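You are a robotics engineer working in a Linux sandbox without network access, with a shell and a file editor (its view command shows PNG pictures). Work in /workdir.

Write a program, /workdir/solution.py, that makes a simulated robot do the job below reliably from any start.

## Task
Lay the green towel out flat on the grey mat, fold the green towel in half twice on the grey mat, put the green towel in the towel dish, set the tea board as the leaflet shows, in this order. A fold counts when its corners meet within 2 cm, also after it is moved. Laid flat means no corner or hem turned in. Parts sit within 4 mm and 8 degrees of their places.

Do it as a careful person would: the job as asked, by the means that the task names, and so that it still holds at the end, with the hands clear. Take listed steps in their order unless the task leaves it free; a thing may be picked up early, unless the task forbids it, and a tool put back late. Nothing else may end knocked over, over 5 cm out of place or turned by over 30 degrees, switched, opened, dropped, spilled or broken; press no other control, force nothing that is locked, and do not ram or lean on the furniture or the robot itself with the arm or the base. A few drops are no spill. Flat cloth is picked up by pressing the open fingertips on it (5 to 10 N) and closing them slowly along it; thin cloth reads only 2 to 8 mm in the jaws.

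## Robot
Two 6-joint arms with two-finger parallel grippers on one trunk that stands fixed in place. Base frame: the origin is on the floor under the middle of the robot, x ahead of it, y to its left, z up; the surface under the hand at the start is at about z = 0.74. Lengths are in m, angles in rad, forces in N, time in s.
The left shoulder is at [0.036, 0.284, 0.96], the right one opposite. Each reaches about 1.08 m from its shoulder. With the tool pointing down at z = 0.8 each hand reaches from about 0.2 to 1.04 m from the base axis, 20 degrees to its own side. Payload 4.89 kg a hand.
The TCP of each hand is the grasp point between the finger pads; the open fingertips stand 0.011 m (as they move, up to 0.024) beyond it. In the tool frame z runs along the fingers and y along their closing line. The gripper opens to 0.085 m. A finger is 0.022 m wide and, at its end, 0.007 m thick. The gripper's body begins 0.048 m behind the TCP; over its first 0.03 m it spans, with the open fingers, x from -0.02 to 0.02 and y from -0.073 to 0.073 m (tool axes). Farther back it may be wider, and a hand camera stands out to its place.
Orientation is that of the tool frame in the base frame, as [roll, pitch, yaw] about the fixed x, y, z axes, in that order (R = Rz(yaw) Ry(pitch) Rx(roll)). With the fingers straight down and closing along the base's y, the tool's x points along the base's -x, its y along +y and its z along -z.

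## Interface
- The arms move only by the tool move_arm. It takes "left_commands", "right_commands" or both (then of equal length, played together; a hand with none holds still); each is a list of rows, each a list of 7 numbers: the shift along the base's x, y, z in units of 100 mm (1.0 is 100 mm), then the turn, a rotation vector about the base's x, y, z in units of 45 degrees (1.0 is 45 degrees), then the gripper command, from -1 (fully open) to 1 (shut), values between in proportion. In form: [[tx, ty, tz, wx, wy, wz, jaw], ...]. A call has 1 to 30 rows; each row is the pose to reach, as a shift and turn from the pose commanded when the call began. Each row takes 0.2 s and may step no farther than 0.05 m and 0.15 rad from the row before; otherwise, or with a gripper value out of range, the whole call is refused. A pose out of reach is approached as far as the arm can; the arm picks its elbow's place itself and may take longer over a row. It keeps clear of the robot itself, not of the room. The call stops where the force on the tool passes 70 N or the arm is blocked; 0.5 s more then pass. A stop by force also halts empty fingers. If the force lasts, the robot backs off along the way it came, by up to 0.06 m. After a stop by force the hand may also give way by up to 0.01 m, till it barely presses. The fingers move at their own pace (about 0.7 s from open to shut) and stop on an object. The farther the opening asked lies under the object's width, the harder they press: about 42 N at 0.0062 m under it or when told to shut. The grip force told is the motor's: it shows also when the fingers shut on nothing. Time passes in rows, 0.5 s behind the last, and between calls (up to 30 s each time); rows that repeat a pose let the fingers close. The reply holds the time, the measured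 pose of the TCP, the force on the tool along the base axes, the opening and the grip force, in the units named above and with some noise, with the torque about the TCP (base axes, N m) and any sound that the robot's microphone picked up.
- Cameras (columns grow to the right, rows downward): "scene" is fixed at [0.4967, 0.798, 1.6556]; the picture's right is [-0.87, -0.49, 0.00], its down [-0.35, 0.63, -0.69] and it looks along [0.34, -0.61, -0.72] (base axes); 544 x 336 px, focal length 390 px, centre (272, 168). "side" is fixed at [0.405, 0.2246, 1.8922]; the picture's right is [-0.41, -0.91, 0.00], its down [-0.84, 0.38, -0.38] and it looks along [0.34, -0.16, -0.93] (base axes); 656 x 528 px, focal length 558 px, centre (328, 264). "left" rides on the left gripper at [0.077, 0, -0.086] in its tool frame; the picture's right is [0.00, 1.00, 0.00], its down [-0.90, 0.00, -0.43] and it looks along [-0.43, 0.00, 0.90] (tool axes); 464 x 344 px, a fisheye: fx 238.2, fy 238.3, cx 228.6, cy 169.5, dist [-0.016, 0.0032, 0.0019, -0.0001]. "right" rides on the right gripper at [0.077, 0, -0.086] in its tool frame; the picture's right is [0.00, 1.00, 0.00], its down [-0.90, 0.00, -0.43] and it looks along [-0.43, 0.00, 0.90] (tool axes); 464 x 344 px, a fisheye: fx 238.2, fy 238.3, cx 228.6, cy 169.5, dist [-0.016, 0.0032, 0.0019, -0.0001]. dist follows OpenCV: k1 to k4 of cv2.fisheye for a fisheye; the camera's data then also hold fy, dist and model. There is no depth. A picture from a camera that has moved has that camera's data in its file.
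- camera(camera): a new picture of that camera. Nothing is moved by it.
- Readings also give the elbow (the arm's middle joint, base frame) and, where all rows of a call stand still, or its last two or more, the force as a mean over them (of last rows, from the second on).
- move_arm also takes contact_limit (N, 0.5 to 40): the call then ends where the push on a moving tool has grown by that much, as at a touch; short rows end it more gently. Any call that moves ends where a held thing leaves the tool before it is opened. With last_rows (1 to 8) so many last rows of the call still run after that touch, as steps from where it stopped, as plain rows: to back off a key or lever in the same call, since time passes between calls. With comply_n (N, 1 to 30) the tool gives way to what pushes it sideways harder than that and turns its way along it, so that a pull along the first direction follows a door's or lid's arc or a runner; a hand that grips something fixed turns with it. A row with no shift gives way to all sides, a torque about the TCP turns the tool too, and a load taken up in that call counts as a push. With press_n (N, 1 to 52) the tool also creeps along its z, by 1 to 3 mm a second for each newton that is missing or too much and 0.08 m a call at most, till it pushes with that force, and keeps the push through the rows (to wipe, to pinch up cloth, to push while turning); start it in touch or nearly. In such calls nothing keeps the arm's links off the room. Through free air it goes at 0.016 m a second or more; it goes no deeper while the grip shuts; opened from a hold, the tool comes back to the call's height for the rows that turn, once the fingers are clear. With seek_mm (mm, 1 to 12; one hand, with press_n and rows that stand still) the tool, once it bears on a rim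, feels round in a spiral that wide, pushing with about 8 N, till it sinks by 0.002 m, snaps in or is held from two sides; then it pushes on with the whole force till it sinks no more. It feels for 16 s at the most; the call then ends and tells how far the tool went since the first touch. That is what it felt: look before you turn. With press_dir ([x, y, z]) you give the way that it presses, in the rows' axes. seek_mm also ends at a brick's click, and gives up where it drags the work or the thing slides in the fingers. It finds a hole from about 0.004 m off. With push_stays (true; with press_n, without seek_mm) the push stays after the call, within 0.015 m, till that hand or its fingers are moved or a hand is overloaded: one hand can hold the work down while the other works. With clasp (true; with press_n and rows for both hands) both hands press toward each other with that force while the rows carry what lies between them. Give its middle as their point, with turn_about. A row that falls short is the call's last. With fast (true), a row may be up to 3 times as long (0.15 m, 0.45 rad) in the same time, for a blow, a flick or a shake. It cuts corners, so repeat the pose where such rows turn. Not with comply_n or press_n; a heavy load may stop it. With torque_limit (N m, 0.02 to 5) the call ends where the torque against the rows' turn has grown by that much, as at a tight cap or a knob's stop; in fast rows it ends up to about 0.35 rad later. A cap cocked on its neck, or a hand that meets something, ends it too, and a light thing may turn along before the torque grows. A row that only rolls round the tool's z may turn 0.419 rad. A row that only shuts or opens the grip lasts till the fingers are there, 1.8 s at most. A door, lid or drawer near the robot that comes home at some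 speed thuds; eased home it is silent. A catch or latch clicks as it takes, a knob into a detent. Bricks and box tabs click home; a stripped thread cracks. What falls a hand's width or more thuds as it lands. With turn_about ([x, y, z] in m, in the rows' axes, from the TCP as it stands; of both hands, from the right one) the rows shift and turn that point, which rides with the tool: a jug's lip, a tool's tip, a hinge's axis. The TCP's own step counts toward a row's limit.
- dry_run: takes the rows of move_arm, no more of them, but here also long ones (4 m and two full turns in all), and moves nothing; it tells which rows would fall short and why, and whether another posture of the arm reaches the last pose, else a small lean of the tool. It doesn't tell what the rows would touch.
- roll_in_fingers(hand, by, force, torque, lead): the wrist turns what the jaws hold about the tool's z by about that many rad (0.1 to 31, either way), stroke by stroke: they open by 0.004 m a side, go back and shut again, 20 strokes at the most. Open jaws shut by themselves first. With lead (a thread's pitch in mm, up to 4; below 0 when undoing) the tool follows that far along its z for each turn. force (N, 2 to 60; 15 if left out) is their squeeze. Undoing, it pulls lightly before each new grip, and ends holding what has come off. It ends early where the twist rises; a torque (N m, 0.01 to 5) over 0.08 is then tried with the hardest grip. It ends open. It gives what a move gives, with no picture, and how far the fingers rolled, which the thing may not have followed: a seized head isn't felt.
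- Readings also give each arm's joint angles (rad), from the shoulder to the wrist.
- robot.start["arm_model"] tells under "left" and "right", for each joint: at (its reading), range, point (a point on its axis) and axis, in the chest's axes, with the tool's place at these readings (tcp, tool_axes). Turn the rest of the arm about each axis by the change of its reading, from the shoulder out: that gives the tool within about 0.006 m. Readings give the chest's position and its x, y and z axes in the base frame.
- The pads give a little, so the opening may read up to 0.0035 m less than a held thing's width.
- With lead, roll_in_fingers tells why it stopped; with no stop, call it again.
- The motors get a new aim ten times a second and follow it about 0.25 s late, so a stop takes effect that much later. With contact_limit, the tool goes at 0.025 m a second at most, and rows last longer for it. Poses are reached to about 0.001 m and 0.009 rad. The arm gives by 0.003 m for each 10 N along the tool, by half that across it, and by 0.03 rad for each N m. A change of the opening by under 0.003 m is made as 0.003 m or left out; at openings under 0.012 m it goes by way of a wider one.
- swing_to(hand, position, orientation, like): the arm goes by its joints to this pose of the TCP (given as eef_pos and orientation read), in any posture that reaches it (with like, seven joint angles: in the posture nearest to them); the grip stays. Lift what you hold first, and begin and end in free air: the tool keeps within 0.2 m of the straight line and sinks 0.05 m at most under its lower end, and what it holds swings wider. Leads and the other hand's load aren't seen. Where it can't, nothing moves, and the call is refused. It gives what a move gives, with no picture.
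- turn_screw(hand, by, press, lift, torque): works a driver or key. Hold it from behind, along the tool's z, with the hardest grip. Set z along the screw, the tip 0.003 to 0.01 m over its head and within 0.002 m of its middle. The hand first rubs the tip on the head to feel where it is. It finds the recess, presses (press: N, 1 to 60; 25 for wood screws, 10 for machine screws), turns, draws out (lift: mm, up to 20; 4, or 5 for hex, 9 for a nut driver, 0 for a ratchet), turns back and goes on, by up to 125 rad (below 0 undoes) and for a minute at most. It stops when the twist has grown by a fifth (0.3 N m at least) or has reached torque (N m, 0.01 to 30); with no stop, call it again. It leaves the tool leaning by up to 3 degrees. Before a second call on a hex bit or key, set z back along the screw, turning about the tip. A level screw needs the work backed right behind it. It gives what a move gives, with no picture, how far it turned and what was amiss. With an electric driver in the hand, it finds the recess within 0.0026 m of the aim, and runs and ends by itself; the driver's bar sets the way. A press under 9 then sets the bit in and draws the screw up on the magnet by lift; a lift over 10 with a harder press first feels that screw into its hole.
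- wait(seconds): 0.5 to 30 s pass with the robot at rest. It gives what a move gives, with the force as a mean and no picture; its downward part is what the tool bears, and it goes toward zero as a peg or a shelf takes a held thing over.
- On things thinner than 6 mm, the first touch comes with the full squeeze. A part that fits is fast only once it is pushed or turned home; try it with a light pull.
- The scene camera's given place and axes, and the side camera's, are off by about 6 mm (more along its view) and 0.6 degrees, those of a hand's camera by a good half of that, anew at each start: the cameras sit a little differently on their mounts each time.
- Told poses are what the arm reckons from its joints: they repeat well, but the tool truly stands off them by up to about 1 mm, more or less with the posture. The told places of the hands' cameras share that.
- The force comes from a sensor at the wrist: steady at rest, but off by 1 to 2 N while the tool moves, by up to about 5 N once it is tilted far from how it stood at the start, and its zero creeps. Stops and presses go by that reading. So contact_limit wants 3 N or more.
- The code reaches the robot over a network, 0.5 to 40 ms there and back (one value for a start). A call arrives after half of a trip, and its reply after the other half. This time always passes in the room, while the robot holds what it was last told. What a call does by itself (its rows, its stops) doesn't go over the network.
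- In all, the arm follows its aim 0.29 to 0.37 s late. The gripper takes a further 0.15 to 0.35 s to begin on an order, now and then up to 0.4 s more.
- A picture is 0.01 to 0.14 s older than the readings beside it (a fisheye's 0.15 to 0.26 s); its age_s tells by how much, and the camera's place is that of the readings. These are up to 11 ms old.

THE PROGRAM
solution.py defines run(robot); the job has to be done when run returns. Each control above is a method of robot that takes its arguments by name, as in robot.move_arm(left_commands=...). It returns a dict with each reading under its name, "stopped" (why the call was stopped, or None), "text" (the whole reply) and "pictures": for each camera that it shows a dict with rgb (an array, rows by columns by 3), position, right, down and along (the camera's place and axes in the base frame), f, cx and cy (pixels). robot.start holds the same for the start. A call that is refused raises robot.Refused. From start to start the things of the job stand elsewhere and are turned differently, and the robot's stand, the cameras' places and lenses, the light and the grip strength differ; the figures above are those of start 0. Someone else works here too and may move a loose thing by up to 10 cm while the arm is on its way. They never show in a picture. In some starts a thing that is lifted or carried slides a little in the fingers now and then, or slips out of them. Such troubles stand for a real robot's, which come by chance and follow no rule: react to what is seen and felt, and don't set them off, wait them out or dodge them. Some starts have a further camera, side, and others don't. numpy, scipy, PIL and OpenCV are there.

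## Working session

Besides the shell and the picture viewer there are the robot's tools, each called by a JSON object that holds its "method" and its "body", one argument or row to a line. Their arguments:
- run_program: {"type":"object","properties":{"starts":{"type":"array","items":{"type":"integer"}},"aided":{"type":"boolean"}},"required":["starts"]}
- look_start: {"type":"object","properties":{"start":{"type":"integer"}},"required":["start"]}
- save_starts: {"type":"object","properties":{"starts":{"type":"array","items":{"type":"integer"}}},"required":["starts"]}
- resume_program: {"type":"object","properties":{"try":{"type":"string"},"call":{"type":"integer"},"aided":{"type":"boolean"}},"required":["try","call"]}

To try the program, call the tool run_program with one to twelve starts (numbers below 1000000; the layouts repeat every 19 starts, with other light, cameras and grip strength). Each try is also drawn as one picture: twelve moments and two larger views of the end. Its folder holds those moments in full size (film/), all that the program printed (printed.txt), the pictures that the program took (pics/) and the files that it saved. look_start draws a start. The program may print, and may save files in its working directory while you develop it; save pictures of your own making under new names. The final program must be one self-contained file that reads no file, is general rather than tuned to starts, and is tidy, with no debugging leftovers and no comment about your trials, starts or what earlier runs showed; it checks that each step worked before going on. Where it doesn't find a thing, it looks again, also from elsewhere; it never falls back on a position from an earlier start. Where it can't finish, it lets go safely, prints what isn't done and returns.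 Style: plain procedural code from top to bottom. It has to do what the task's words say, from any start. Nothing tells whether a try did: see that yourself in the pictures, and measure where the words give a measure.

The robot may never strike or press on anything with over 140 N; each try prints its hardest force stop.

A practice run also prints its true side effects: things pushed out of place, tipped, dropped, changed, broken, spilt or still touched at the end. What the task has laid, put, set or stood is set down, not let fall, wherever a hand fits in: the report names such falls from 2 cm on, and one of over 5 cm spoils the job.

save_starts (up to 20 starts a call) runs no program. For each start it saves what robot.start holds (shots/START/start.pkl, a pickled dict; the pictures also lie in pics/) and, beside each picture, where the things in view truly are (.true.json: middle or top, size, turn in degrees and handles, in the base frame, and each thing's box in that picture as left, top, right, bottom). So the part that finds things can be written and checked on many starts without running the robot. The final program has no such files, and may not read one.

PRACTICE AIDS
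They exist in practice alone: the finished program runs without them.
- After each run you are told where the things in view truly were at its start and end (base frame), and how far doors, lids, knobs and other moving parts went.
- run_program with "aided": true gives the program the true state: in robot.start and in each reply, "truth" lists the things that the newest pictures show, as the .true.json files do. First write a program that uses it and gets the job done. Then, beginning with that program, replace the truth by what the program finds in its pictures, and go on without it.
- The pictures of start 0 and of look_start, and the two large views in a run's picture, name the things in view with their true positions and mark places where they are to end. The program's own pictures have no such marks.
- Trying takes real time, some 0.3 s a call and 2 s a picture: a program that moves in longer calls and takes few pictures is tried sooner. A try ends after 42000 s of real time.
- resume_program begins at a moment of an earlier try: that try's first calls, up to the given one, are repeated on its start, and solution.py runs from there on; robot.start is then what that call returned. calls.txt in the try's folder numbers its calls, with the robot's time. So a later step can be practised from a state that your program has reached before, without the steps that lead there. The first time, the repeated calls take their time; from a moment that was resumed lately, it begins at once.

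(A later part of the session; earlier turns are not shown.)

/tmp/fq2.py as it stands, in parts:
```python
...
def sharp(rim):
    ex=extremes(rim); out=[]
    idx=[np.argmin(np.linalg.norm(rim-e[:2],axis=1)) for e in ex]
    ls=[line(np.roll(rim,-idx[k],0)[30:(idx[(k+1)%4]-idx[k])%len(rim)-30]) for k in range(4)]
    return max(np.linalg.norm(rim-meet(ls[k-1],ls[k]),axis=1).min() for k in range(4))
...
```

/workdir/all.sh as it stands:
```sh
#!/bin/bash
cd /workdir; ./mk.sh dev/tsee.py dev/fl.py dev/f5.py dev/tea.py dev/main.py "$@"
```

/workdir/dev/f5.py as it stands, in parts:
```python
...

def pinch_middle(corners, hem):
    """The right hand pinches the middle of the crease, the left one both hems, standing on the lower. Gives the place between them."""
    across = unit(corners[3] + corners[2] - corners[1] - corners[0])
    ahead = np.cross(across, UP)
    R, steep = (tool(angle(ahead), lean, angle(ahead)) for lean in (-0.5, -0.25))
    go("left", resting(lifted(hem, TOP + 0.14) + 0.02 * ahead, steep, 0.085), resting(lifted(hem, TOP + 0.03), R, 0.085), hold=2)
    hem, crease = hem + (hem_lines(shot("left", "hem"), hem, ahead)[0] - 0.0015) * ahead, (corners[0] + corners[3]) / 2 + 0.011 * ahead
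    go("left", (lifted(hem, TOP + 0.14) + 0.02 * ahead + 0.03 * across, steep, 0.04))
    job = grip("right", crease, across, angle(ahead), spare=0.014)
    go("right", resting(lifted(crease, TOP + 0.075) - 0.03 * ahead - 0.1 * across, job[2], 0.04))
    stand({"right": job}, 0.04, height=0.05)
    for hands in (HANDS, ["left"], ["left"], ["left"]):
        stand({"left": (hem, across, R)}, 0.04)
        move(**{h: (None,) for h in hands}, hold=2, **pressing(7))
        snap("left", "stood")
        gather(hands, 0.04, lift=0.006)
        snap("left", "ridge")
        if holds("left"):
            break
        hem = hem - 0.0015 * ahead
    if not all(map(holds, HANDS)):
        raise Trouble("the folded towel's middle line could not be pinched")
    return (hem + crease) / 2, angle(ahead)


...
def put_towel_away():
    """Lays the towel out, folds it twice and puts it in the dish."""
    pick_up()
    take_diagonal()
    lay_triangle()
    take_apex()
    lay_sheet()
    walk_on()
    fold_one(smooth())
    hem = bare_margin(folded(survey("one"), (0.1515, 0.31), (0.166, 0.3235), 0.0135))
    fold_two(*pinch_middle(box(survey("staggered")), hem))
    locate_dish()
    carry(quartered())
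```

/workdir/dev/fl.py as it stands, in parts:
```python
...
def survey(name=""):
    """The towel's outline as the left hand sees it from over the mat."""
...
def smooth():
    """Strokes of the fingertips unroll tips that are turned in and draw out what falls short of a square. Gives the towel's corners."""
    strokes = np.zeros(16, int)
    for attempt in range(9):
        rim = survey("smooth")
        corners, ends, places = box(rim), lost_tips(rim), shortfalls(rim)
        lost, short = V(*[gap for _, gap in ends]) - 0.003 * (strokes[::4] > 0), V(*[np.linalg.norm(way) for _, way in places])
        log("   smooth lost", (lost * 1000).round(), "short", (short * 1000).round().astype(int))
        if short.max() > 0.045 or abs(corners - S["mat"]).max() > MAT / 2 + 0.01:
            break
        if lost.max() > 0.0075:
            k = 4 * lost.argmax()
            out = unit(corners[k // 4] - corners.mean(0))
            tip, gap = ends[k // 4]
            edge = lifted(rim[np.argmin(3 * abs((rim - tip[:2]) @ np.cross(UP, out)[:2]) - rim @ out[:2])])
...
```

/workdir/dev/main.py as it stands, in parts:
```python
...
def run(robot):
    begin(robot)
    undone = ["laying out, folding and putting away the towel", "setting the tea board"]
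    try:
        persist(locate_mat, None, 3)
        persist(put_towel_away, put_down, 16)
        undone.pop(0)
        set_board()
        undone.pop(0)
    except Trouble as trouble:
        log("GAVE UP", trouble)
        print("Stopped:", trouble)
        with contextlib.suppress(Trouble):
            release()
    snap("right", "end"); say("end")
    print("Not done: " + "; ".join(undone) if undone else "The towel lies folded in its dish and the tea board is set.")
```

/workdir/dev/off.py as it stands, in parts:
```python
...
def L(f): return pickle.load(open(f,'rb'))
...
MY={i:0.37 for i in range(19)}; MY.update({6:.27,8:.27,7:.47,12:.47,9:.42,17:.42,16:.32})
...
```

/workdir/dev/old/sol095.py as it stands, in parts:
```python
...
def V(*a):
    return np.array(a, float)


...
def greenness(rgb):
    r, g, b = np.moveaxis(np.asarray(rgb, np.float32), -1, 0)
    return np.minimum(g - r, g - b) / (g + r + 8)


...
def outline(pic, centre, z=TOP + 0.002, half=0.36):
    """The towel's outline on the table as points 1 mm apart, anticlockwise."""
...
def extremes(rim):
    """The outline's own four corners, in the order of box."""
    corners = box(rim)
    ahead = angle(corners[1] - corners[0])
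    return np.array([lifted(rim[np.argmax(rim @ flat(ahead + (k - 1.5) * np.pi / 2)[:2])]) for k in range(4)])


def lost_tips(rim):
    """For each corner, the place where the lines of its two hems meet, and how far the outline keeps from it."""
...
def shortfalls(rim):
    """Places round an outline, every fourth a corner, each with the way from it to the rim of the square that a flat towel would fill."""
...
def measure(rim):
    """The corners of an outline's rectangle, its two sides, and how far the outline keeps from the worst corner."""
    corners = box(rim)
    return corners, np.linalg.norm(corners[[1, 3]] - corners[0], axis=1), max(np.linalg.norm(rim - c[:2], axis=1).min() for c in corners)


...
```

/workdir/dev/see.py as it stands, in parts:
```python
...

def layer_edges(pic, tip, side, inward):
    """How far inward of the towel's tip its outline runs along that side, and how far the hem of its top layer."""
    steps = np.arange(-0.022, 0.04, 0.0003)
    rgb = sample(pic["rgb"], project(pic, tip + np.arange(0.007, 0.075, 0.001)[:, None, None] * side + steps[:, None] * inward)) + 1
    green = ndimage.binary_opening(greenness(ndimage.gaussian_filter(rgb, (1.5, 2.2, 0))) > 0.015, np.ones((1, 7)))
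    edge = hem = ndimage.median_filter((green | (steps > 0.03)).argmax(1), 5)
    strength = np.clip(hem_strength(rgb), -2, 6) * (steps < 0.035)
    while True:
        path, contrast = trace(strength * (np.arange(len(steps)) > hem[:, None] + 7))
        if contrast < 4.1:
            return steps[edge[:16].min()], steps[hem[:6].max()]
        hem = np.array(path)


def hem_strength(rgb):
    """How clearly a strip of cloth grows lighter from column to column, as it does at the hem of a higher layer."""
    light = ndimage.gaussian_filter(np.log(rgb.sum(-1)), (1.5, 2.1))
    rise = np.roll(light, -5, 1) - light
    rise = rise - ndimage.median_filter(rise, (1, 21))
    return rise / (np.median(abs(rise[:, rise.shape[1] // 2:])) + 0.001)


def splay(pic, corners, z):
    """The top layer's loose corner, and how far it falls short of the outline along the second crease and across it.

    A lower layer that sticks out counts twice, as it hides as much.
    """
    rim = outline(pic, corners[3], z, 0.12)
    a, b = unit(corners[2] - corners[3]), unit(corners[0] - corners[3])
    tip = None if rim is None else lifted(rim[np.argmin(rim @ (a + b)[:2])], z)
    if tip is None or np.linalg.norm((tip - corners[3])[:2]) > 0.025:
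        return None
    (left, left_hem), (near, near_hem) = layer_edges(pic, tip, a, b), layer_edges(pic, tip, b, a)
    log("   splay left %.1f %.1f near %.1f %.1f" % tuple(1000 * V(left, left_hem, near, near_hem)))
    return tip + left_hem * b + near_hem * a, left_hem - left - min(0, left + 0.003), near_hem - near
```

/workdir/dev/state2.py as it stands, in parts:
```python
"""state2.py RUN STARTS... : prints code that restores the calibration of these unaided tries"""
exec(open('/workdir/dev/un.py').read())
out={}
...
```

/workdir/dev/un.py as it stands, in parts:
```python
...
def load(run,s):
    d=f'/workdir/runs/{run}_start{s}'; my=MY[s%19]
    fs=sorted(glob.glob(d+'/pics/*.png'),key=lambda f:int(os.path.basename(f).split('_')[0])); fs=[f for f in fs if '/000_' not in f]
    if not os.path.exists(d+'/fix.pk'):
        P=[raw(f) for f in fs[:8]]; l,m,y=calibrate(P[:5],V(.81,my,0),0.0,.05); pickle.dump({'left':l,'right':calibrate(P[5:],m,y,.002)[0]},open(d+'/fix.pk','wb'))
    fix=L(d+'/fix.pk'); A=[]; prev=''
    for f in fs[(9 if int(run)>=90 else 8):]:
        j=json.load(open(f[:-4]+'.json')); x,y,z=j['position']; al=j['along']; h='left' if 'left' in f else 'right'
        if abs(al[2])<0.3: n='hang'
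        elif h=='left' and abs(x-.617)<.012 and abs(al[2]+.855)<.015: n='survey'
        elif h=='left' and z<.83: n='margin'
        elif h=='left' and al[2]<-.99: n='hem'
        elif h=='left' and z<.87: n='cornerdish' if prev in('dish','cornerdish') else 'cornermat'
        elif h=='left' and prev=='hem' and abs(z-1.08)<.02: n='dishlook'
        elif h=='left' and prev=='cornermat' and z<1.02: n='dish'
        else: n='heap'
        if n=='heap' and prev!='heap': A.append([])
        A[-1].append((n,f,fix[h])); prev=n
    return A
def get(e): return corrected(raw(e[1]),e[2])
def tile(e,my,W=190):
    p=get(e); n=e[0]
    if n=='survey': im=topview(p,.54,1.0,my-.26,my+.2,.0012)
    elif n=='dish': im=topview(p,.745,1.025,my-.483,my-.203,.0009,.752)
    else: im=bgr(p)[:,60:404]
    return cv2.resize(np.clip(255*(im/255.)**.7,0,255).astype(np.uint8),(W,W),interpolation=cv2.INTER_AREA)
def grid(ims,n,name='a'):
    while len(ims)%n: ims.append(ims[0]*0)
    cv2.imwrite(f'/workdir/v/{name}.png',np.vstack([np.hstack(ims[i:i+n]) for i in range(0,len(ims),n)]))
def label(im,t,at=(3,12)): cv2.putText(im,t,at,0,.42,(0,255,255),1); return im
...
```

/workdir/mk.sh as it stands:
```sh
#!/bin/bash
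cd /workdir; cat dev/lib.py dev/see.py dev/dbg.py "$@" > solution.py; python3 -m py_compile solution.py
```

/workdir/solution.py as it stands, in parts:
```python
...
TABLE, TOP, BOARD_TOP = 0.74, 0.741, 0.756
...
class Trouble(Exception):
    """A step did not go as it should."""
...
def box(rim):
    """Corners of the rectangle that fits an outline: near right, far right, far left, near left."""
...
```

View /workdir/v/a.png

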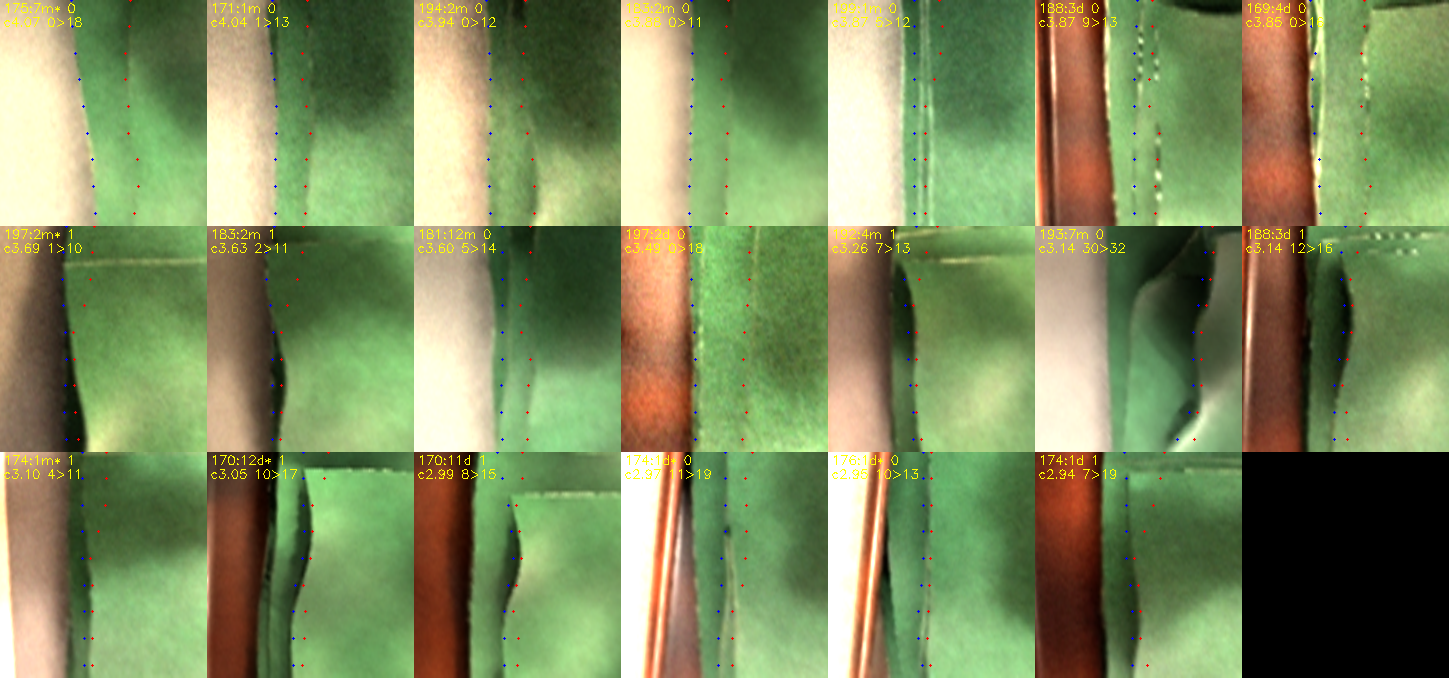

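```bash
cd /workdir; cat > /tmp/x6.py <<'E'
exec(open('/workdir/dev/un.py').read()); exec(open('/workdir/dev/old/sol095.py').read())
R=[]
for d in sorted(glob.glob('/workdir/runs/'+sys.argv[1]+'_*')):
    run,s=d[14:17],int(d.split('start')[1]); my=MY[s%19]
    why=dict((int(a),b) for a,b in re.findall(r'put_towel_away, attempt (\d+): (.*)',open(d+'/printed.txt').read()))
    for k,a in enumerate(load(run,s)):
        names=[e[0] for e in a]; im=names.index('margin') if 'margin' in names else len(a); seq=[]
        for e in a[:im]:
            if e[0]!='survey': continue
            try:
                rim=outline(get(e),V(.81,my,0)); c,sd,bl=measure(rim)
                if sd.min()<.25: continue
                if extremes(rim)[1:3,0].min()<.81+.12-.016 and not seq: continue
                seq.append((e,V(*[g for _,g in lost_tips(rim)])*1000,V(*[np.linalg.norm(w) for _,w in shortfalls(rim)])*1000,c))
            except Exception as x: pass
        R.append((f'{s}:{k+1}',why.get(k+1,'OK'),seq))
pickle.dump(R,open('/tmp/x6_%s.pk'%sys.argv[2],'wb'))
E
python3 /tmp/x6.py 095 b & python3 /tmp/x6.py '09[02]' a; wait
cat > /tmp/x7.py <<'E'
import pickle,numpy as np,collections
R=pickle.load(open('/tmp/x6_a.pk','rb'))+pickle.load(open('/tmp/x6_b.pk','rb'))
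print(collections.Counter(r[1] for r in R))
T=[(r[2][-1][1].max(),r) for r in R if r[2] and 'lie flat' not in r[1] and 'spread' not in r[1]]
T.sort(key=lambda x:-x[0])
for m,(n,w,seq) in T[:26]: print(n,seq[-1][1].round(1),seq[-1][2][::4].round(),len(seq),w[:40])
print([(round(float(m),1),r[1][4:9] or 'OK') for m,r in T[26:]])
for n,w,seq in R:
    if 'lie flat' in w: print(n,' '.join('%d:%.0f/%d:%.0f'%(l.argmax(),l.max(),s.argmax(),s.max()) for _,l,s,_ in seq))
E
python3 /tmp/x7.py
```

```text
Counter({'OK': 70, 'the towel does not lie flat on the mat': 19, 'the corners of the folded towel do not meet': 18, 'the loose corners of the folded towel do not meet': 14, 'the towel did not come down spread out': 7, 'both free corners were pinched at once': 6, 'the layers of the folded towel have shifted': 2, 'the towel does not lie inside the dish': 2, 'the towel slipped out of the fingers': 2, 'a layer of the folded towel has been turned back': 2, "the lower layer's hem could not be bared": 1, "the towel's free corner could not be pinched": 1, 'the towel did not hang out by a corner': 1})
170:3 [ 3.1  2.3  5.1 11. ] [4. 0. 4. 6.] 5 the corners of the folded towel do not m
198:4 [ 0.9 10.8  0.3  4.2] [5. 8. 2. 4.] 3 OK
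202:5 [3.3 9.9 1.4 3.6] [4. 3. 2. 6.] 5 the corners of the folded towel do not m
193:8 [1.2 9.8 3.2 0.6] [ 6. 10.  3.  9.] 7 the corners of the folded towel do not m
193:9 [1.2 9.8 1.6 5.3] [3. 5. 3. 4.] 3 the loose corners of the folded towel do
175:4 [3.8 9.7 0.4 4.9] [4. 0. 9. 5.] 4 the corners of the folded towel do not m
177:5 [4.5 9.5 2.5 2. ] [5. 9. 6. 2.] 4 OK
201:1 [3.2 9.  2.3 3.7] [4. 1. 4. 4.] 3 OK
175:5 [7.1 8.9 4.3 4.6] [7. 0. 5. 5.] 4 the towel does not lie inside the dish
169:1 [1.4 8.3 3.5 2.9] [6. 5. 4. 5.] 7 the lower layer's hem could not be bared
181:10 [0.3 8.  0.4 3.6] [5. 5. 4. 7.] 5 the corners of the folded towel do not m
175:7 [4.4 7.7 7.5 4. ] [1. 2. 8. 5.] 5 OK
202:1 [4.9 7.7 2.5 3.2] [2. 0. 1. 2.] 3 the corners of the folded towel do not m
170:12 [3.3 0.6 7.7 2.2] [4. 3. 8. 2.] 4 OK
192:4 [1.6 7.6 2.8 4.2] [3. 4. 3. 7.] 4 OK
202:16 [4.7 7.5 0.5 4.6] [3. 0. 0. 6.] 3 the corners of the folded towel do not m
181:12 [2.5 7.4 0.8 3.7] [3. 1. 2. 3.] 3 OK
202:14 [7.2 6.3 6.1 5.6] [3. 5. 2. 6.] 2 the loose corners of the folded towel do
202:15 [5.3 7.1 0.5 3.9] [3. 3. 0. 5.] 2 the towel slipped out of the fingers
170:11 [2.4 0.3 7.  3.2] [2. 1. 4. 4.] 6 the loose corners of the folded towel do
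193:11 [1.4 6.9 6.  1.4] [1. 5. 0. 2.] 3 OK
200:2 [6.2 3.8 4.5 6.7] [3. 0. 5. 5.] 3 OK
181:1 [3.2 6.7 1.2 2.2] [2. 0. 3. 2.] 3 the corners of the folded towel do not m
170:9 [6.4 0.5 1.6 3.3] [0. 0. 0. 4.] 4 the loose corners of the folded towel do
202:7 [3.4 3.3 6.3 3.6] [3. 3. 1. 3.] 2 the loose corners of the folded towel do
175:2 [5.5 6.2 2.5 3.2] [0. 2. 2. 5.] 3 the layers of the folded towel have shif
[(6.2, 'loose'), (6.0, 'loose'), (6.0, 'OK'), (6.0, 'loose'), (5.9, 'loose'), (5.9, 'corne'), (5.9, 'loose'), (5.8, 'OK'), (5.8, 'yer o'), (5.5, 'OK'), (5.5, 'corne'), (5.3, 'OK'), (5.2, 'yer o'), (5.0, 'corne'), (4.9, 'OK'), (4.7, 'loose'), (4.7, 'loose'), (4.7, 'OK'), (4.6, 'loose'), (4.6, 'corne'), (4.5, 'corne'), (4.5, 'towel'), (4.4, 'OK'), (4.4, 'corne'), (4.3, 'OK'), (4.2, 'OK'), (4.1, 'OK'), (4.1, 'OK'), (4.0, 'OK'), (4.0, 'OK'), (4.0, 'OK'), (4.0, 'OK'), (4.0, 'OK'), (3.9, 'OK'), (3.9, 'corne'), (3.9, 'OK'), (3.8, 'OK'), (3.6, 'OK'), (3.5, 'towel'), (3.5, 'loose'), (3.4, 'OK'), (3.3, 'OK'), (3.2, 'OK'), (3.1, 'corne'), (2.9, 'layer'), (2.9, 'OK'), (2.7, 'corne'), (2.6, 'OK'), (2.2, 'OK'), (2.1, 'corne')]
169:2 1:21/4:11 1:19/4:11 1:18/4:18 1:17/4:7 1:10/4:19
175:6 3:122/12:122 3:122/12:122
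177:3 1:5/0:23 3:5/4:32 3:5/4:27 3:5/4:28 3:5/0:18 3:5/5:19 3:4/0:18 0:5/5:19 0:4/5:18 1:6/4:28 1:9/0:28
181:5 1:11/4:9 1:10/4:9 1:12/0:5 1:11/4:7
181:6 1:15/4:12 1:14/4:10 1:15/8:6 1:28/4:28 1:23/4:13 1:18/4:14
181:8 1:7/8:20 2:11/8:11 2:11/8:11 2:20/8:24 2:8/8:34 2:48/8:47
181:9 1:6/4:23 1:7/4:15 1:6/4:15 1:8/4:17 1:14/4:20
193:2 2:17/8:16 2:17/8:16 2:26/8:23 0:6/8:36 2:12/8:32 2:51/8:57
193:3 3:12/4:29 3:12/4:30
193:4 3:5/4:12 3:6/4:12 3:5/4:12 1:7/4:17 1:10/4:19
193:5 1:10/4:24 1:9/4:27 1:14/4:27 1:69/4:71
198:1 1:15/4:11 1:13/4:12 1:12/4:13 1:20/4:15 1:57/4:56
198:2 1:12/4:18 1:19/12:8 1:19/12:8 1:21/4:8 1:15/4:7 1:19/12:7 1:21/0:10 2:6/0:24
198:3 3:145/12:146 3:144/12:146 3:144/12:146
200:1 1:17/4:9 1:15/4:10 1:25/4:14 1:17/4:13
202:9 3:63/12:99 3:63/12:101 3:62/12:98 3:63/12:99
202:10 0:9/1:14 0:9/1:14 0:8/1:14 0:7/0:10
202:12 1:19/4:16 1:18/4:17 1:20/4:15 1:10/12:4
202:13 1:19/4:9 1:20/4:10
```

```bash
cd /workdir; ls -l --time-style=full-iso runs/095_start202/{solution.py,printed.txt} runs/095_start191/printed.txt runs/095_start193/printed.txt runs/095_start198/printed.txt dev/old/sol095.py | cut -c30-; grep -n "^MAT\|^TOWEL\|\"lane\"\] *=\|S\[\"lane\"\]," solution.py | head -5; sed -n 23,54p dev/fl.py
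cat > /tmp/x8.py <<'E'
exec(open('/workdir/dev/un.py').read()); exec(open('/workdir/dev/old/sol095.py').read())
ims=[]
for run,s,k in (('090',169,2),('092',181,5),('092',181,6),('092',181,9),('095',193,3),('095',193,4),('095',198,1),('095',200,1),('095',202,10),('095',202,12),('095',202,13)):
    a=[e for e in load(run,s)[k-1] if e[0]=='survey']; my=MY[s%19]; o=[]
    for e in a:
        rim=outline(get(e),V(.81,my,0)); c=box(rim); d=(c-V(.81,my,0))[:,:2]
        o.append('%.0f/%.0f'%(max(g for _,g in lost_tips(rim))*1000,abs(d).max()*1000))
    print(s,k,len(a),' '.join(o[-10:]),(d*1000).round().tolist())
    ims+=[label(tile(e,my,150),f'{s}:{k}') for e in [a[0]]+([a[0]]*9+a)[-9:]]
grid(ims,10)
E
rm -f v/a.png; python3 /tmp/x8.py
```

```text
4 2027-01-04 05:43:51.341145137 +0000 dev/old/sol095.py
0 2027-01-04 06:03:36.852801177 +0000 runs/095_start191/printed.txt
7 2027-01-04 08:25:17.537572317 +0000 runs/095_start193/printed.txt
5 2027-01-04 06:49:22.248340759 +0000 runs/095_start198/printed.txt
8 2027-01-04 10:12:00.635707212 +0000 runs/095_start202/printed.txt
4 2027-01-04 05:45:01.008536457 +0000 runs/095_start202/solution.py
20:MAT, DISH, TOWEL, BOARD = 0.42, 0.205, 0.317, (0.176, 0.138)
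751:    S["lane"] = max(min(S["mat"][1] - 0.03, 0.4), S["edge"] - 0.008 + TOWEL / 2)
def locate_mat():
    """Finds the mat and the table's edges, and learns from the mat's outline how both hand cameras sit on their mounts."""
    S["fix"] = {h: np.zeros(6) for h in HANDS}
    move(left=above("left", 1.09), right=above("right", 1.12))
    for y in (0.35, 0.1, 0.6):
        go("left", (V(0.72, y, 1.09), point(0, 0.12), 0.085), hold=2)
        pics = [shot("left", "cal")]
        found = find_mat(pics[0], V(0.8, y))
        if found:
            break
    else:
        raise Trouble("the grey mat was not found")
    S["mat"] = found[0]
    for x, y, spin in ((-0.04, 0.05, -1.5), (-0.12, 0.1, 0.0), (-0.12, -0.1, 0.0), (-0.04, -0.05, 1.5)):
        go("left", (on_mat(x, y, 0.22), tool(spin)), hold=3)
        pics.append(shot("left", "cal"))
    S["fix"]["left"], S["mat"], yaw = calibrate(pics, *found, 0.05)
    S["front"] = table_edge(corrected(pics[-2], S["fix"]["left"]), on_mat(-MAT / 2 - 0.01, -0.1), V(-1, 0, 0))[0]
    go("left", *parking("left"))
    pics = []
    for x, y, z, spin in ((-0.17, -0.16, 0.33, 0.7), (-0.14, -0.15, 0.2, 2.2), (-0.1, -0.2, 0.2, -0.8)):
        go("right", tips("right", on_mat(x, y, z), spin, 0.085, level=0), hold=2)
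        pics.append(shot("right", "cal"))
    S["fix"]["right"] = calibrate(pics, S["mat"], yaw, 0.002)[0]
    board = find_board(pics[-1], on_mat(-0.1, -0.3))
    S["edge"] = S["mat"][1] - MAT / 2 + 0.015
    if board:
        S["edge"] = max(S["edge"], board[0][1] + abs(V(np.sin(board[1]), np.cos(board[1]))) @ BOARD / 2 + 0.03)
    S["lane"] = max(min(S["mat"][1] - 0.03, 0.4), S["edge"] - 0.008 + TOWEL / 2)
    go("right", above("right", 1.1), (on_mat(0, -0.49, 0.36), tool(0, 0.25), 0.085), hold=2)
    S["side"] = table_edge(shot("right", "side"), on_mat(0, -0.47), V(0, -1, 0))[1]

169 2 14 13/248 16/261 13/247 18/229 10/187 21/190 19/190 18/211 17/214 10/224 [[-139.0, -224.0], [172.0, -217.0], [165.0, 91.0], [-146.0, 85.0]]
181 5 11 16/285 12/245 17/247 26/259 16/251 6/195 11/201 10/201 12/214 11/224 [[-155.0, -224.0], [160.0, -206.0], [142.0, 107.0], [-173.0, 89.0]]
181 6 13 15/248 5/254 12/239 4/189 15/198 14/199 15/215 28/215 23/217 18/244 [[-130.0, -244.0], [183.0, -224.0], [163.0, 88.0], [-150.0, 68.0]]
181 9 12 16/256 17/248 17/270 12/230 22/223 6/197 7/203 6/204 8/216 14/226 [[-152.0, -226.0], [161.0, -198.0], [133.0, 117.0], [-179.0, 89.0]]
193 3 10 111/270 15/283 30/251 18/251 9/256 14/231 19/220 13/239 12/230 12/230 [[-158.0, -230.0], [149.0, -198.0], [118.0, 107.0], [-189.0, 75.0]]
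193 4 12 7/248 8/253 3/256 5/245 19/205 5/204 6/203 5/207 7/212 10/221 [[-158.0, -221.0], [154.0, -192.0], [124.0, 121.0], [-188.0, 91.0]]
198 1 12 13/255 14/242 11/245 12/245 13/212 15/214 13/212 12/211 20/211 57/211 [[-175.0, -211.0], [139.0, -196.0], [124.0, 117.0], [-191.0, 102.0]]
200 1 11 18/280 14/251 16/248 17/262 17/231 15/202 17/194 15/194 25/209 17/230 [[-154.0, -230.0], [163.0, -230.0], [163.0, 83.0], [-154.0, 83.0]]
202 10 11 5/287 31/256 14/262 8/267 9/267 9/220 9/216 9/216 8/218 7/222 [[-184.0, -222.0], [131.0, -205.0], [115.0, 105.0], [-201.0, 88.0]]
202 12 11 38/277 19/247 26/256 25/254 23/237 12/205 19/210 18/209 20/220 10/232 [[-186.0, -215.0], [130.0, -232.0], [147.0, 81.0], [-169.0, 98.0]]
202 13 9 138/234 9/284 10/248 20/256 14/254 22/243 16/214 19/222 20/222 [[-185.0, -222.0], [132.0, -203.0], [113.0, 110.0], [-204.0, 91.0]]
```

View /workdir/v/a.png

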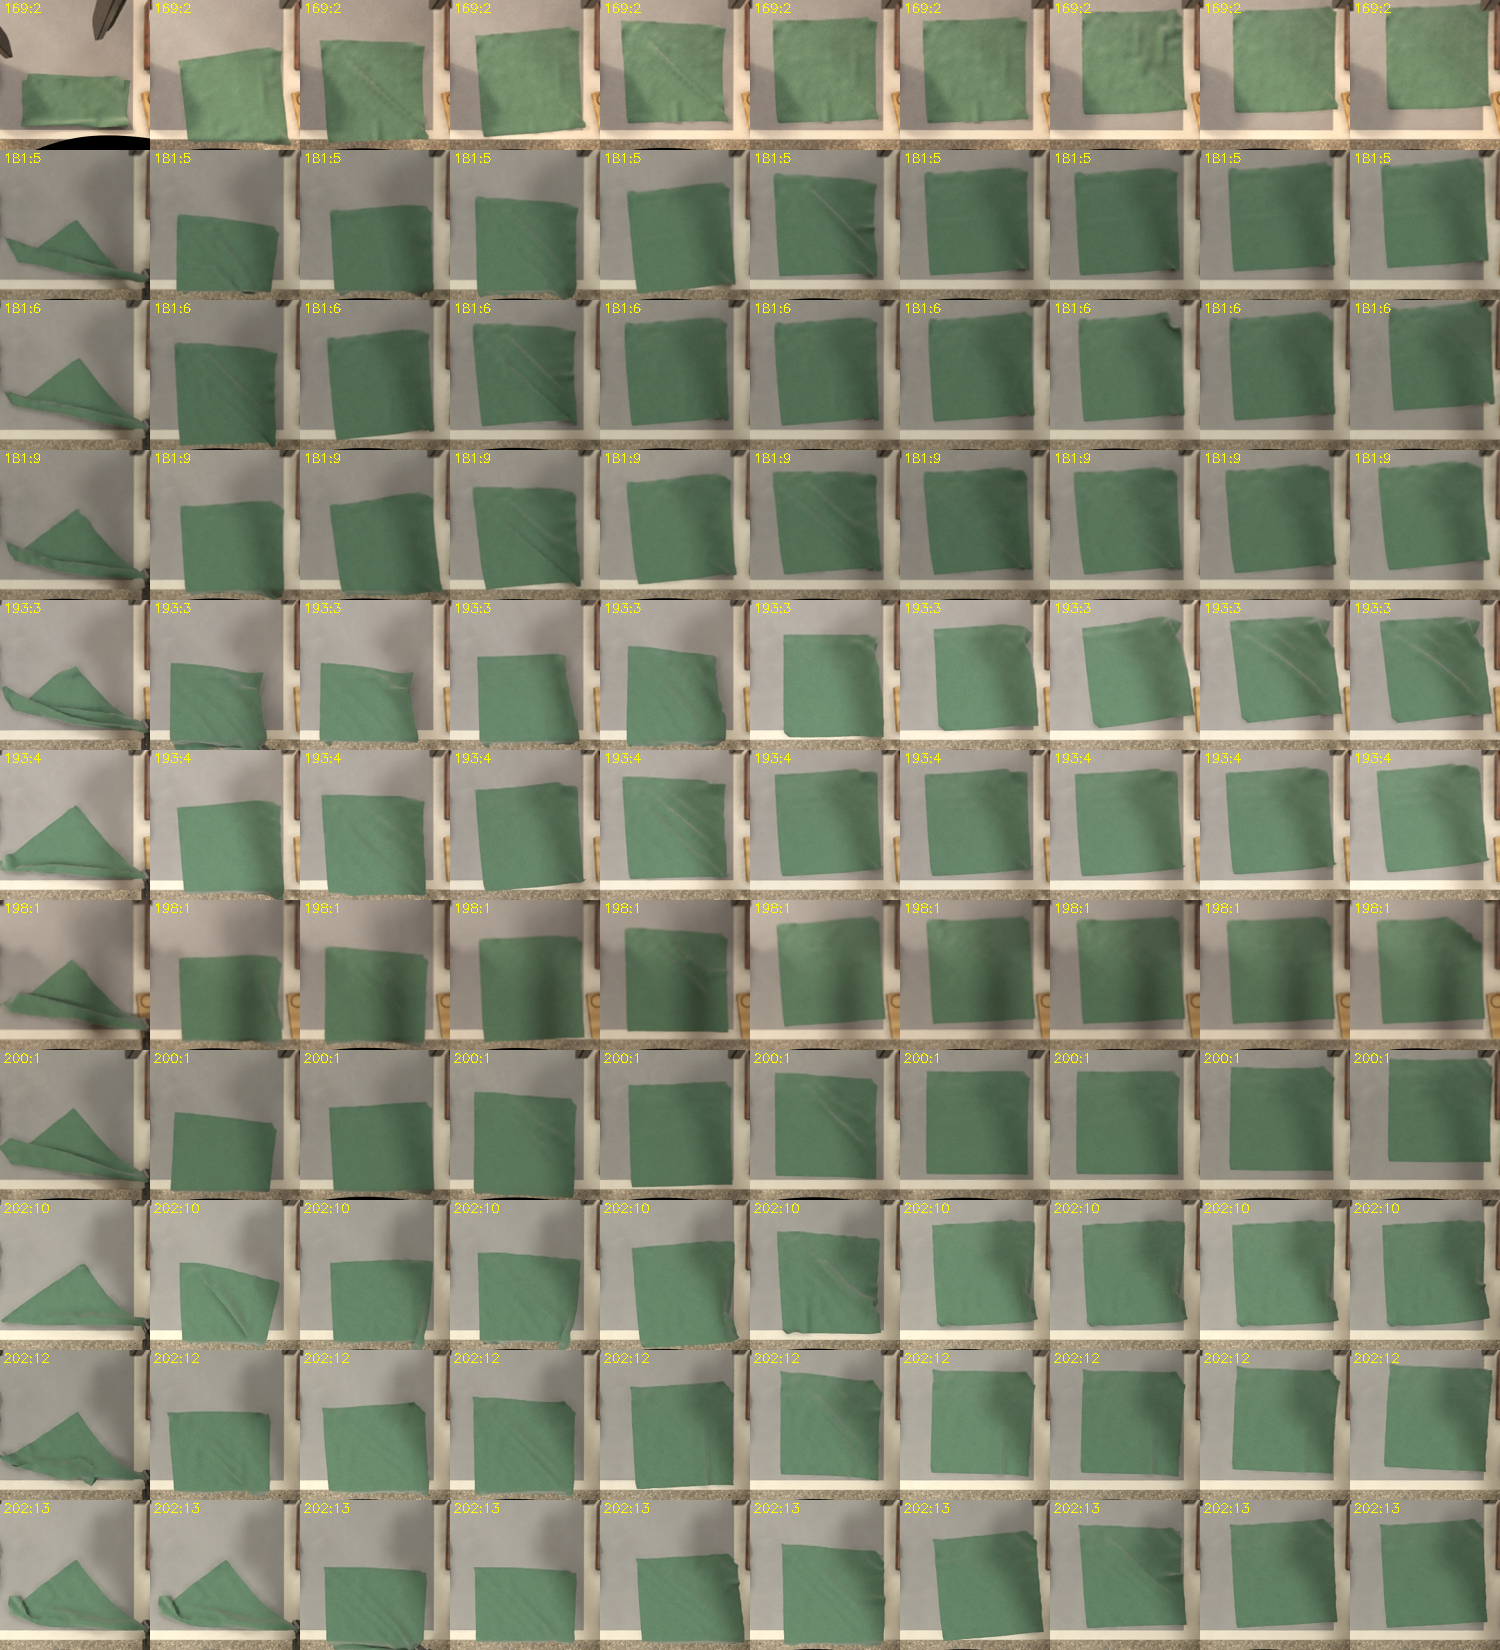

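```bash
cd /workdir; cat > /tmp/x9.py <<'E'
exec(open('/workdir/dev/un.py').read()); exec(open('/workdir/dev/old/sol095.py').read())
R=[]
for d in sorted(glob.glob('/workdir/runs/09[025]_*')):
    run,s=d[14:17],int(d.split('start')[1]); my=MY[s%19]
    why=dict((int(a),b) for a,b in re.findall(r'put_towel_away, attempt (\d+): (.*)',open(d+'/printed.txt').read()))
    for k,a in enumerate(load(run,s)):
        names=[e[0] for e in a]
        if 'hem' not in names: continue
        e=[e for e in a[:names.index('hem')] if e[0]=='survey'][-1]; e1=[e for e in a[:names.index('margin')] if e[0]=='survey'][-1]
        o=[]
        for x in(e,e1):
            rim=outline(get(x),V(.81,my,0)); c,sd,bl=measure(rim); o+=[V(*[np.linalg.norm(rim-q[:2],axis=1).min() for q in c[1:3]])*1000,sd*1000]
        R.append((o[0].max(),f'{s}:{k+1}',why.get(k+1,'OK')[:22],*[x.round(1) for x in o]))
for r in sorted(R,key=lambda r:-r[0])[:16]: print(*r[1:])
print([r[1:] for r in R if r[1] in('178:1','193:11','198:4')],len(R))
E
python3 /tmp/x9.py &
cat > /tmp/x10.py <<'E'
exec(open('/workdir/dev/un.py').read()); exec(open('/workdir/dev/old/sol095.py').read())
O=L('/tmp/x3.pk'); steps = np.arange(-0.022, 0.04, 0.0003); Q=[]
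for n,rg,e,c in O:
    for j,rgb in enumerate(rg):
        green = ndimage.binary_opening(greenness(ndimage.gaussian_filter(rgb, (1.5, 2.2, 0))) > 0.015, np.ones((1, 7)))
        edge = ndimage.median_filter((green | (steps > 0.03)).argmax(1), 5)
        d=(edge[:-4]-edge[4:]); d=d-ndimage.median_filter(d,21); k=d[2:].argmax()+2; Q.append((int(d[k]),n,j,int(k+9)))
print(sorted(Q)[::-1][:16])
E
python3 /tmp/x10.py; wait
```

```text
[(17, '194:1d', 0, 11), (14, '177:5d', 0, 14), (11, '181:12d*', 0, 11), (8, '198:4d*', 0, 20), (8, '198:4d', 0, 21), (8, '193:11d', 0, 31), (6, '189:1m', 1, 11), (5, '192:3m', 1, 11), (5, '183:2m', 1, 13), (5, '175:7m*', 1, 11), (4, '202:7m', 0, 11), (4, '194:1d', 1, 11), (3, '202:14m*', 1, 18), (3, '202:14m', 1, 18), (3, '202:14d', 1, 17), (3, '197:2d', 1, 23)]
178:1 OK [12.2  6.9] [156.7 317. ] [7.1 3. ] [158.2 314. ]
196:1 OK [6.2 9.4] [155.2 314.7] [6.4 4.7] [157.9 315. ]
200:2 OK [5.1 9.3] [158.3 317.8] [6.6 5.4] [159.6 317.5]
177:4 the towel slipped out  [2.9 9.2] [155.3 316.8] [5.3 6.6] [153.1 315.7]
181:4 the corners of the fol [4.4 9.1] [159.1 318.7] [3.  5.3] [159.2 315.7]
188:1 the corners of the fol [4.2 8.5] [156.  314.8] [4.3 4.1] [156.5 313.6]
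189:1 OK [3.4 8.2] [156.1 316. ] [7.6 4.1] [156.1 315.8]
181:10 the corners of the fol [8.1 5.6] [160. 317.] [7.2 3.5] [158.7 315.1]
175:7 OK [6.3 8.1] [157.5 319.7] [5.4 7.9] [158.1 318.3]
202:14 the loose corners of t [3.9 8. ] [159. 319.] [8.2 3.1] [159.2 318.9]
185:1 OK [5.  7.9] [157.6 315.8] [6.5 5.7] [156.6 313.8]
170:3 the corners of the fol [3.5 7.8] [158.2 317. ] [1.3 2.2] [157.  318.3]
175:4 the corners of the fol [6.7 7.8] [158. 317.] [4.8 7.5] [154.9 315.9]
183:1 the layers of the fold [5.1 7.6] [157.4 318.3] [8.2 4.1] [157.3 315.8]
194:1 the loose corners of t [3.5 7.5] [155.9 317. ] [5.6 3.8] [155.8 315.5]
193:7 a layer of the folded  [4.8 7.5] [159.  318.7] [7.4 0.6] [158.9 315.8]
[('178:1', 'OK', array([12.2,  6.9]), array([156.7, 317. ]), array([7.1, 3. ]), array([158.2, 314. ])), ('193:11', 'OK', array([3.9, 3. ]), array([159. , 317.4]), array([6.5, 3.2]), array([159.4, 316.7])), ('198:4', 'OK', array([3.4, 4.7]), array([156.9, 318. ]), array([4.2, 3. ]), array([158.1, 317.2]))] 72
```

```bash
cd /workdir; mkdir -p dev/old/v095 && cp dev/{see,f5,fl,main}.py dev/old/v095/; python3 - <<'E'
def sub(f,a,b):
    s=open(f).read(); assert s.count(a)==1,(f,a); open(f,'w').write(s.replace(a,b))
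sub('dev/see.py','''def layer_edges(pic, tip, side, inward):
    """How far inward of the towel's tip its outline runs along that side, and how far the hem of its top layer."""
''','''def layer_edges(pic, tip, side, inward, faintest):
    """How far inward of the towel's tip its outline runs along that side, and how far the hem of its top layer.

    A step in the outline is the corner of a lower layer.
    """
''')
sub('dev/see.py','''    strength = np.clip(hem_strength(rgb), -2, 6) * (steps < 0.035)
''','''    jump = edge[:-4] - edge[4:]
    if (jump - ndimage.median_filter(jump, 21))[9:].max() > 4:
        raise Trouble("a lower layer's corner lies far from the others")
    strength = np.clip(hem_strength(rgb), -2, 6) * (steps < 0.035)
''')
sub('dev/see.py','if contrast < 4.1:','if contrast < faintest:')
sub('dev/see.py','layer_edges(pic, tip, a, b), layer_edges(pic, tip, b, a)','layer_edges(pic, tip, a, b, 3.3), layer_edges(pic, tip, b, a, 4.1)')
sub('dev/fl.py','- 0.003 * (strokes[::4] > 0)','- 0.0017 * (strokes[::4] > 0)')
sub('dev/f5.py','''def pinch_middle(corners, hem):''','''def staggered():
    """The corners of the towel whose lower hem lies bare. Both ends of that hem have to be sharp."""
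    rim = survey("staggered")
    corners = box(rim)
    if max(np.linalg.norm(rim - c[:2], axis=1).min() for c in corners[1:3]) > 0.0107:
        raise Trouble("a corner of the folded towel is turned in")
    return corners


def pinch_middle(corners, hem):''')
sub('dev/f5.py','box(survey("staggered"))','staggered()')
sub('dev/main.py','put_down, 16)','put_down, 14)')
E
./all.sh && timeout 200 python3 dev/fake.py 1 6 9 | grep " ok \|Error" | cut -c1-120 | tail -12; python3 dev/strip.py; diff dev/old/sol095.py solution.py
cat > /tmp/x11.py <<'E'
exec(open('/workdir/dev/un.py').read()); old={}; exec(open('/workdir/dev/old/sol095.py').read(),old); exec(open('/workdir/solution.py').read())
for n,rg,e,c in L('/tmp/x3.pk'):
    p=get(e); z=TOP+(.002 if e[0]=='cornermat' else .007); a=old['splay'](p,c,z)
    try: b=splay(p,c,z)
    except Trouble as t: print(n,t); continue
    if a and abs(a[1]-b[1])>.001: print(n,'%.0f>%.0f'%(a[1]*1000,b[1]*1000),end='; ')
E
python3 /tmp/x11.py
```

```text
1 ok 863 gap [0.046, 212.0, 0.0, 4.0] spare {'left': [0.007, 244.0], 'right': [0.007, 24.0]}
6 ok 862 gap [0.03, 45.0, 5.0, 3.0] spare {'left': [0.008, 263.0], 'right': [0.017, 11.0]}
9 ok 861 gap [0.047, 212.0, 0.0, 4.0] spare {'left': [0.006, 244.0], 'right': [0.005, 24.0]}
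unused: [] leftover: [] 1608 lines
579,580c579,583
< def layer_edges(pic, tip, side, inward):
<     """How far inward of the towel's tip its outline runs along that side, and how far the hem of its top layer."""
---
> def layer_edges(pic, tip, side, inward, faintest):
>     """How far inward of the towel's tip its outline runs along that side, and how far the hem of its top layer.
> 
>     A step in the outline is the corner of a lower layer.
>     """
584a588,590
>     jump = edge[:-4] - edge[4:]
>     if (jump - ndimage.median_filter(jump, 21))[9:].max() > 4:
>         raise Trouble("a lower layer's corner lies far from the others")
588c594
<         if contrast < 4.1:
---
>         if contrast < faintest:
611c617
<     (left, left_hem), (near, near_hem) = layer_edges(pic, tip, a, b), layer_edges(pic, tip, b, a)
---
>     (left, left_hem), (near, near_hem) = layer_edges(pic, tip, a, b, 3.3), layer_edges(pic, tip, b, a, 4.1)
1070c1076
<         lost, short = V(*[gap for _, gap in ends]) - 0.003 * (strokes[::4] > 0), V(*[np.linalg.norm(way) for _, way in places])
---
>         lost, short = V(*[gap for _, gap in ends]) - 0.0017 * (strokes[::4] > 0), V(*[np.linalg.norm(way) for _, way in places])
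1171a1178,1186
> def staggered():
>     """The corners of the towel whose lower hem lies bare. Both ends of that hem have to be sharp."""
>     rim = survey()
>     corners = box(rim)
>     if max(np.linalg.norm(rim - c[:2], axis=1).min() for c in corners[1:3]) > 0.0107:
>         raise Trouble("a corner of the folded towel is turned in")
>     return corners
> 
> 
1307c1322
<     fold_two(*pinch_middle(box(survey()), hem))
---
>     fold_two(*pinch_middle(staggered(), hem))
1584c1599
<         persist(put_towel_away, put_down, 16)
---
>         persist(put_towel_away, put_down, 14)
169:4d 0>16; 171:1m 2>13; 175:7m* 0>18; 181:12m 5>14; 181:12d* a lower layer's corner lies far from the others
183:2m 0>11; 188:3d 9>13; 193:11d a lower layer's corner lies far from the others
194:2m 0>12; 197:2d 0>18; 198:4d a lower layer's corner lies far from the others
198:4d* a lower layer's corner lies far from the others
199:1m 5>12; 202:3d* 1>5; 
```

```bash
cd /workdir; cp solution.py dev/old/sol096.py; cat > /tmp/x12.py <<'E'
exec(open('/workdir/dev/un.py').read()); exec(open('/workdir/solution.py').read())
for run,s in(('090',178),('095',191),('095',196)):
    a=load(run,s)[0]; names=[e[0] for e in a]; e=[e for e in a[:names.index('hem')] if e[0]=='survey'][-1]
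    survey=lambda:outline(get(e),V(.81,MY[s%19],0))
    try: print(s,staggered().shape)
    except Trouble as t: print(s,t)
E
python3 /tmp/x12.py; python3 -c "import solution" && echo imports
```

```text
178 a corner of the folded towel is turned in
191 (4, 3)
196 (4, 3)
imports
```

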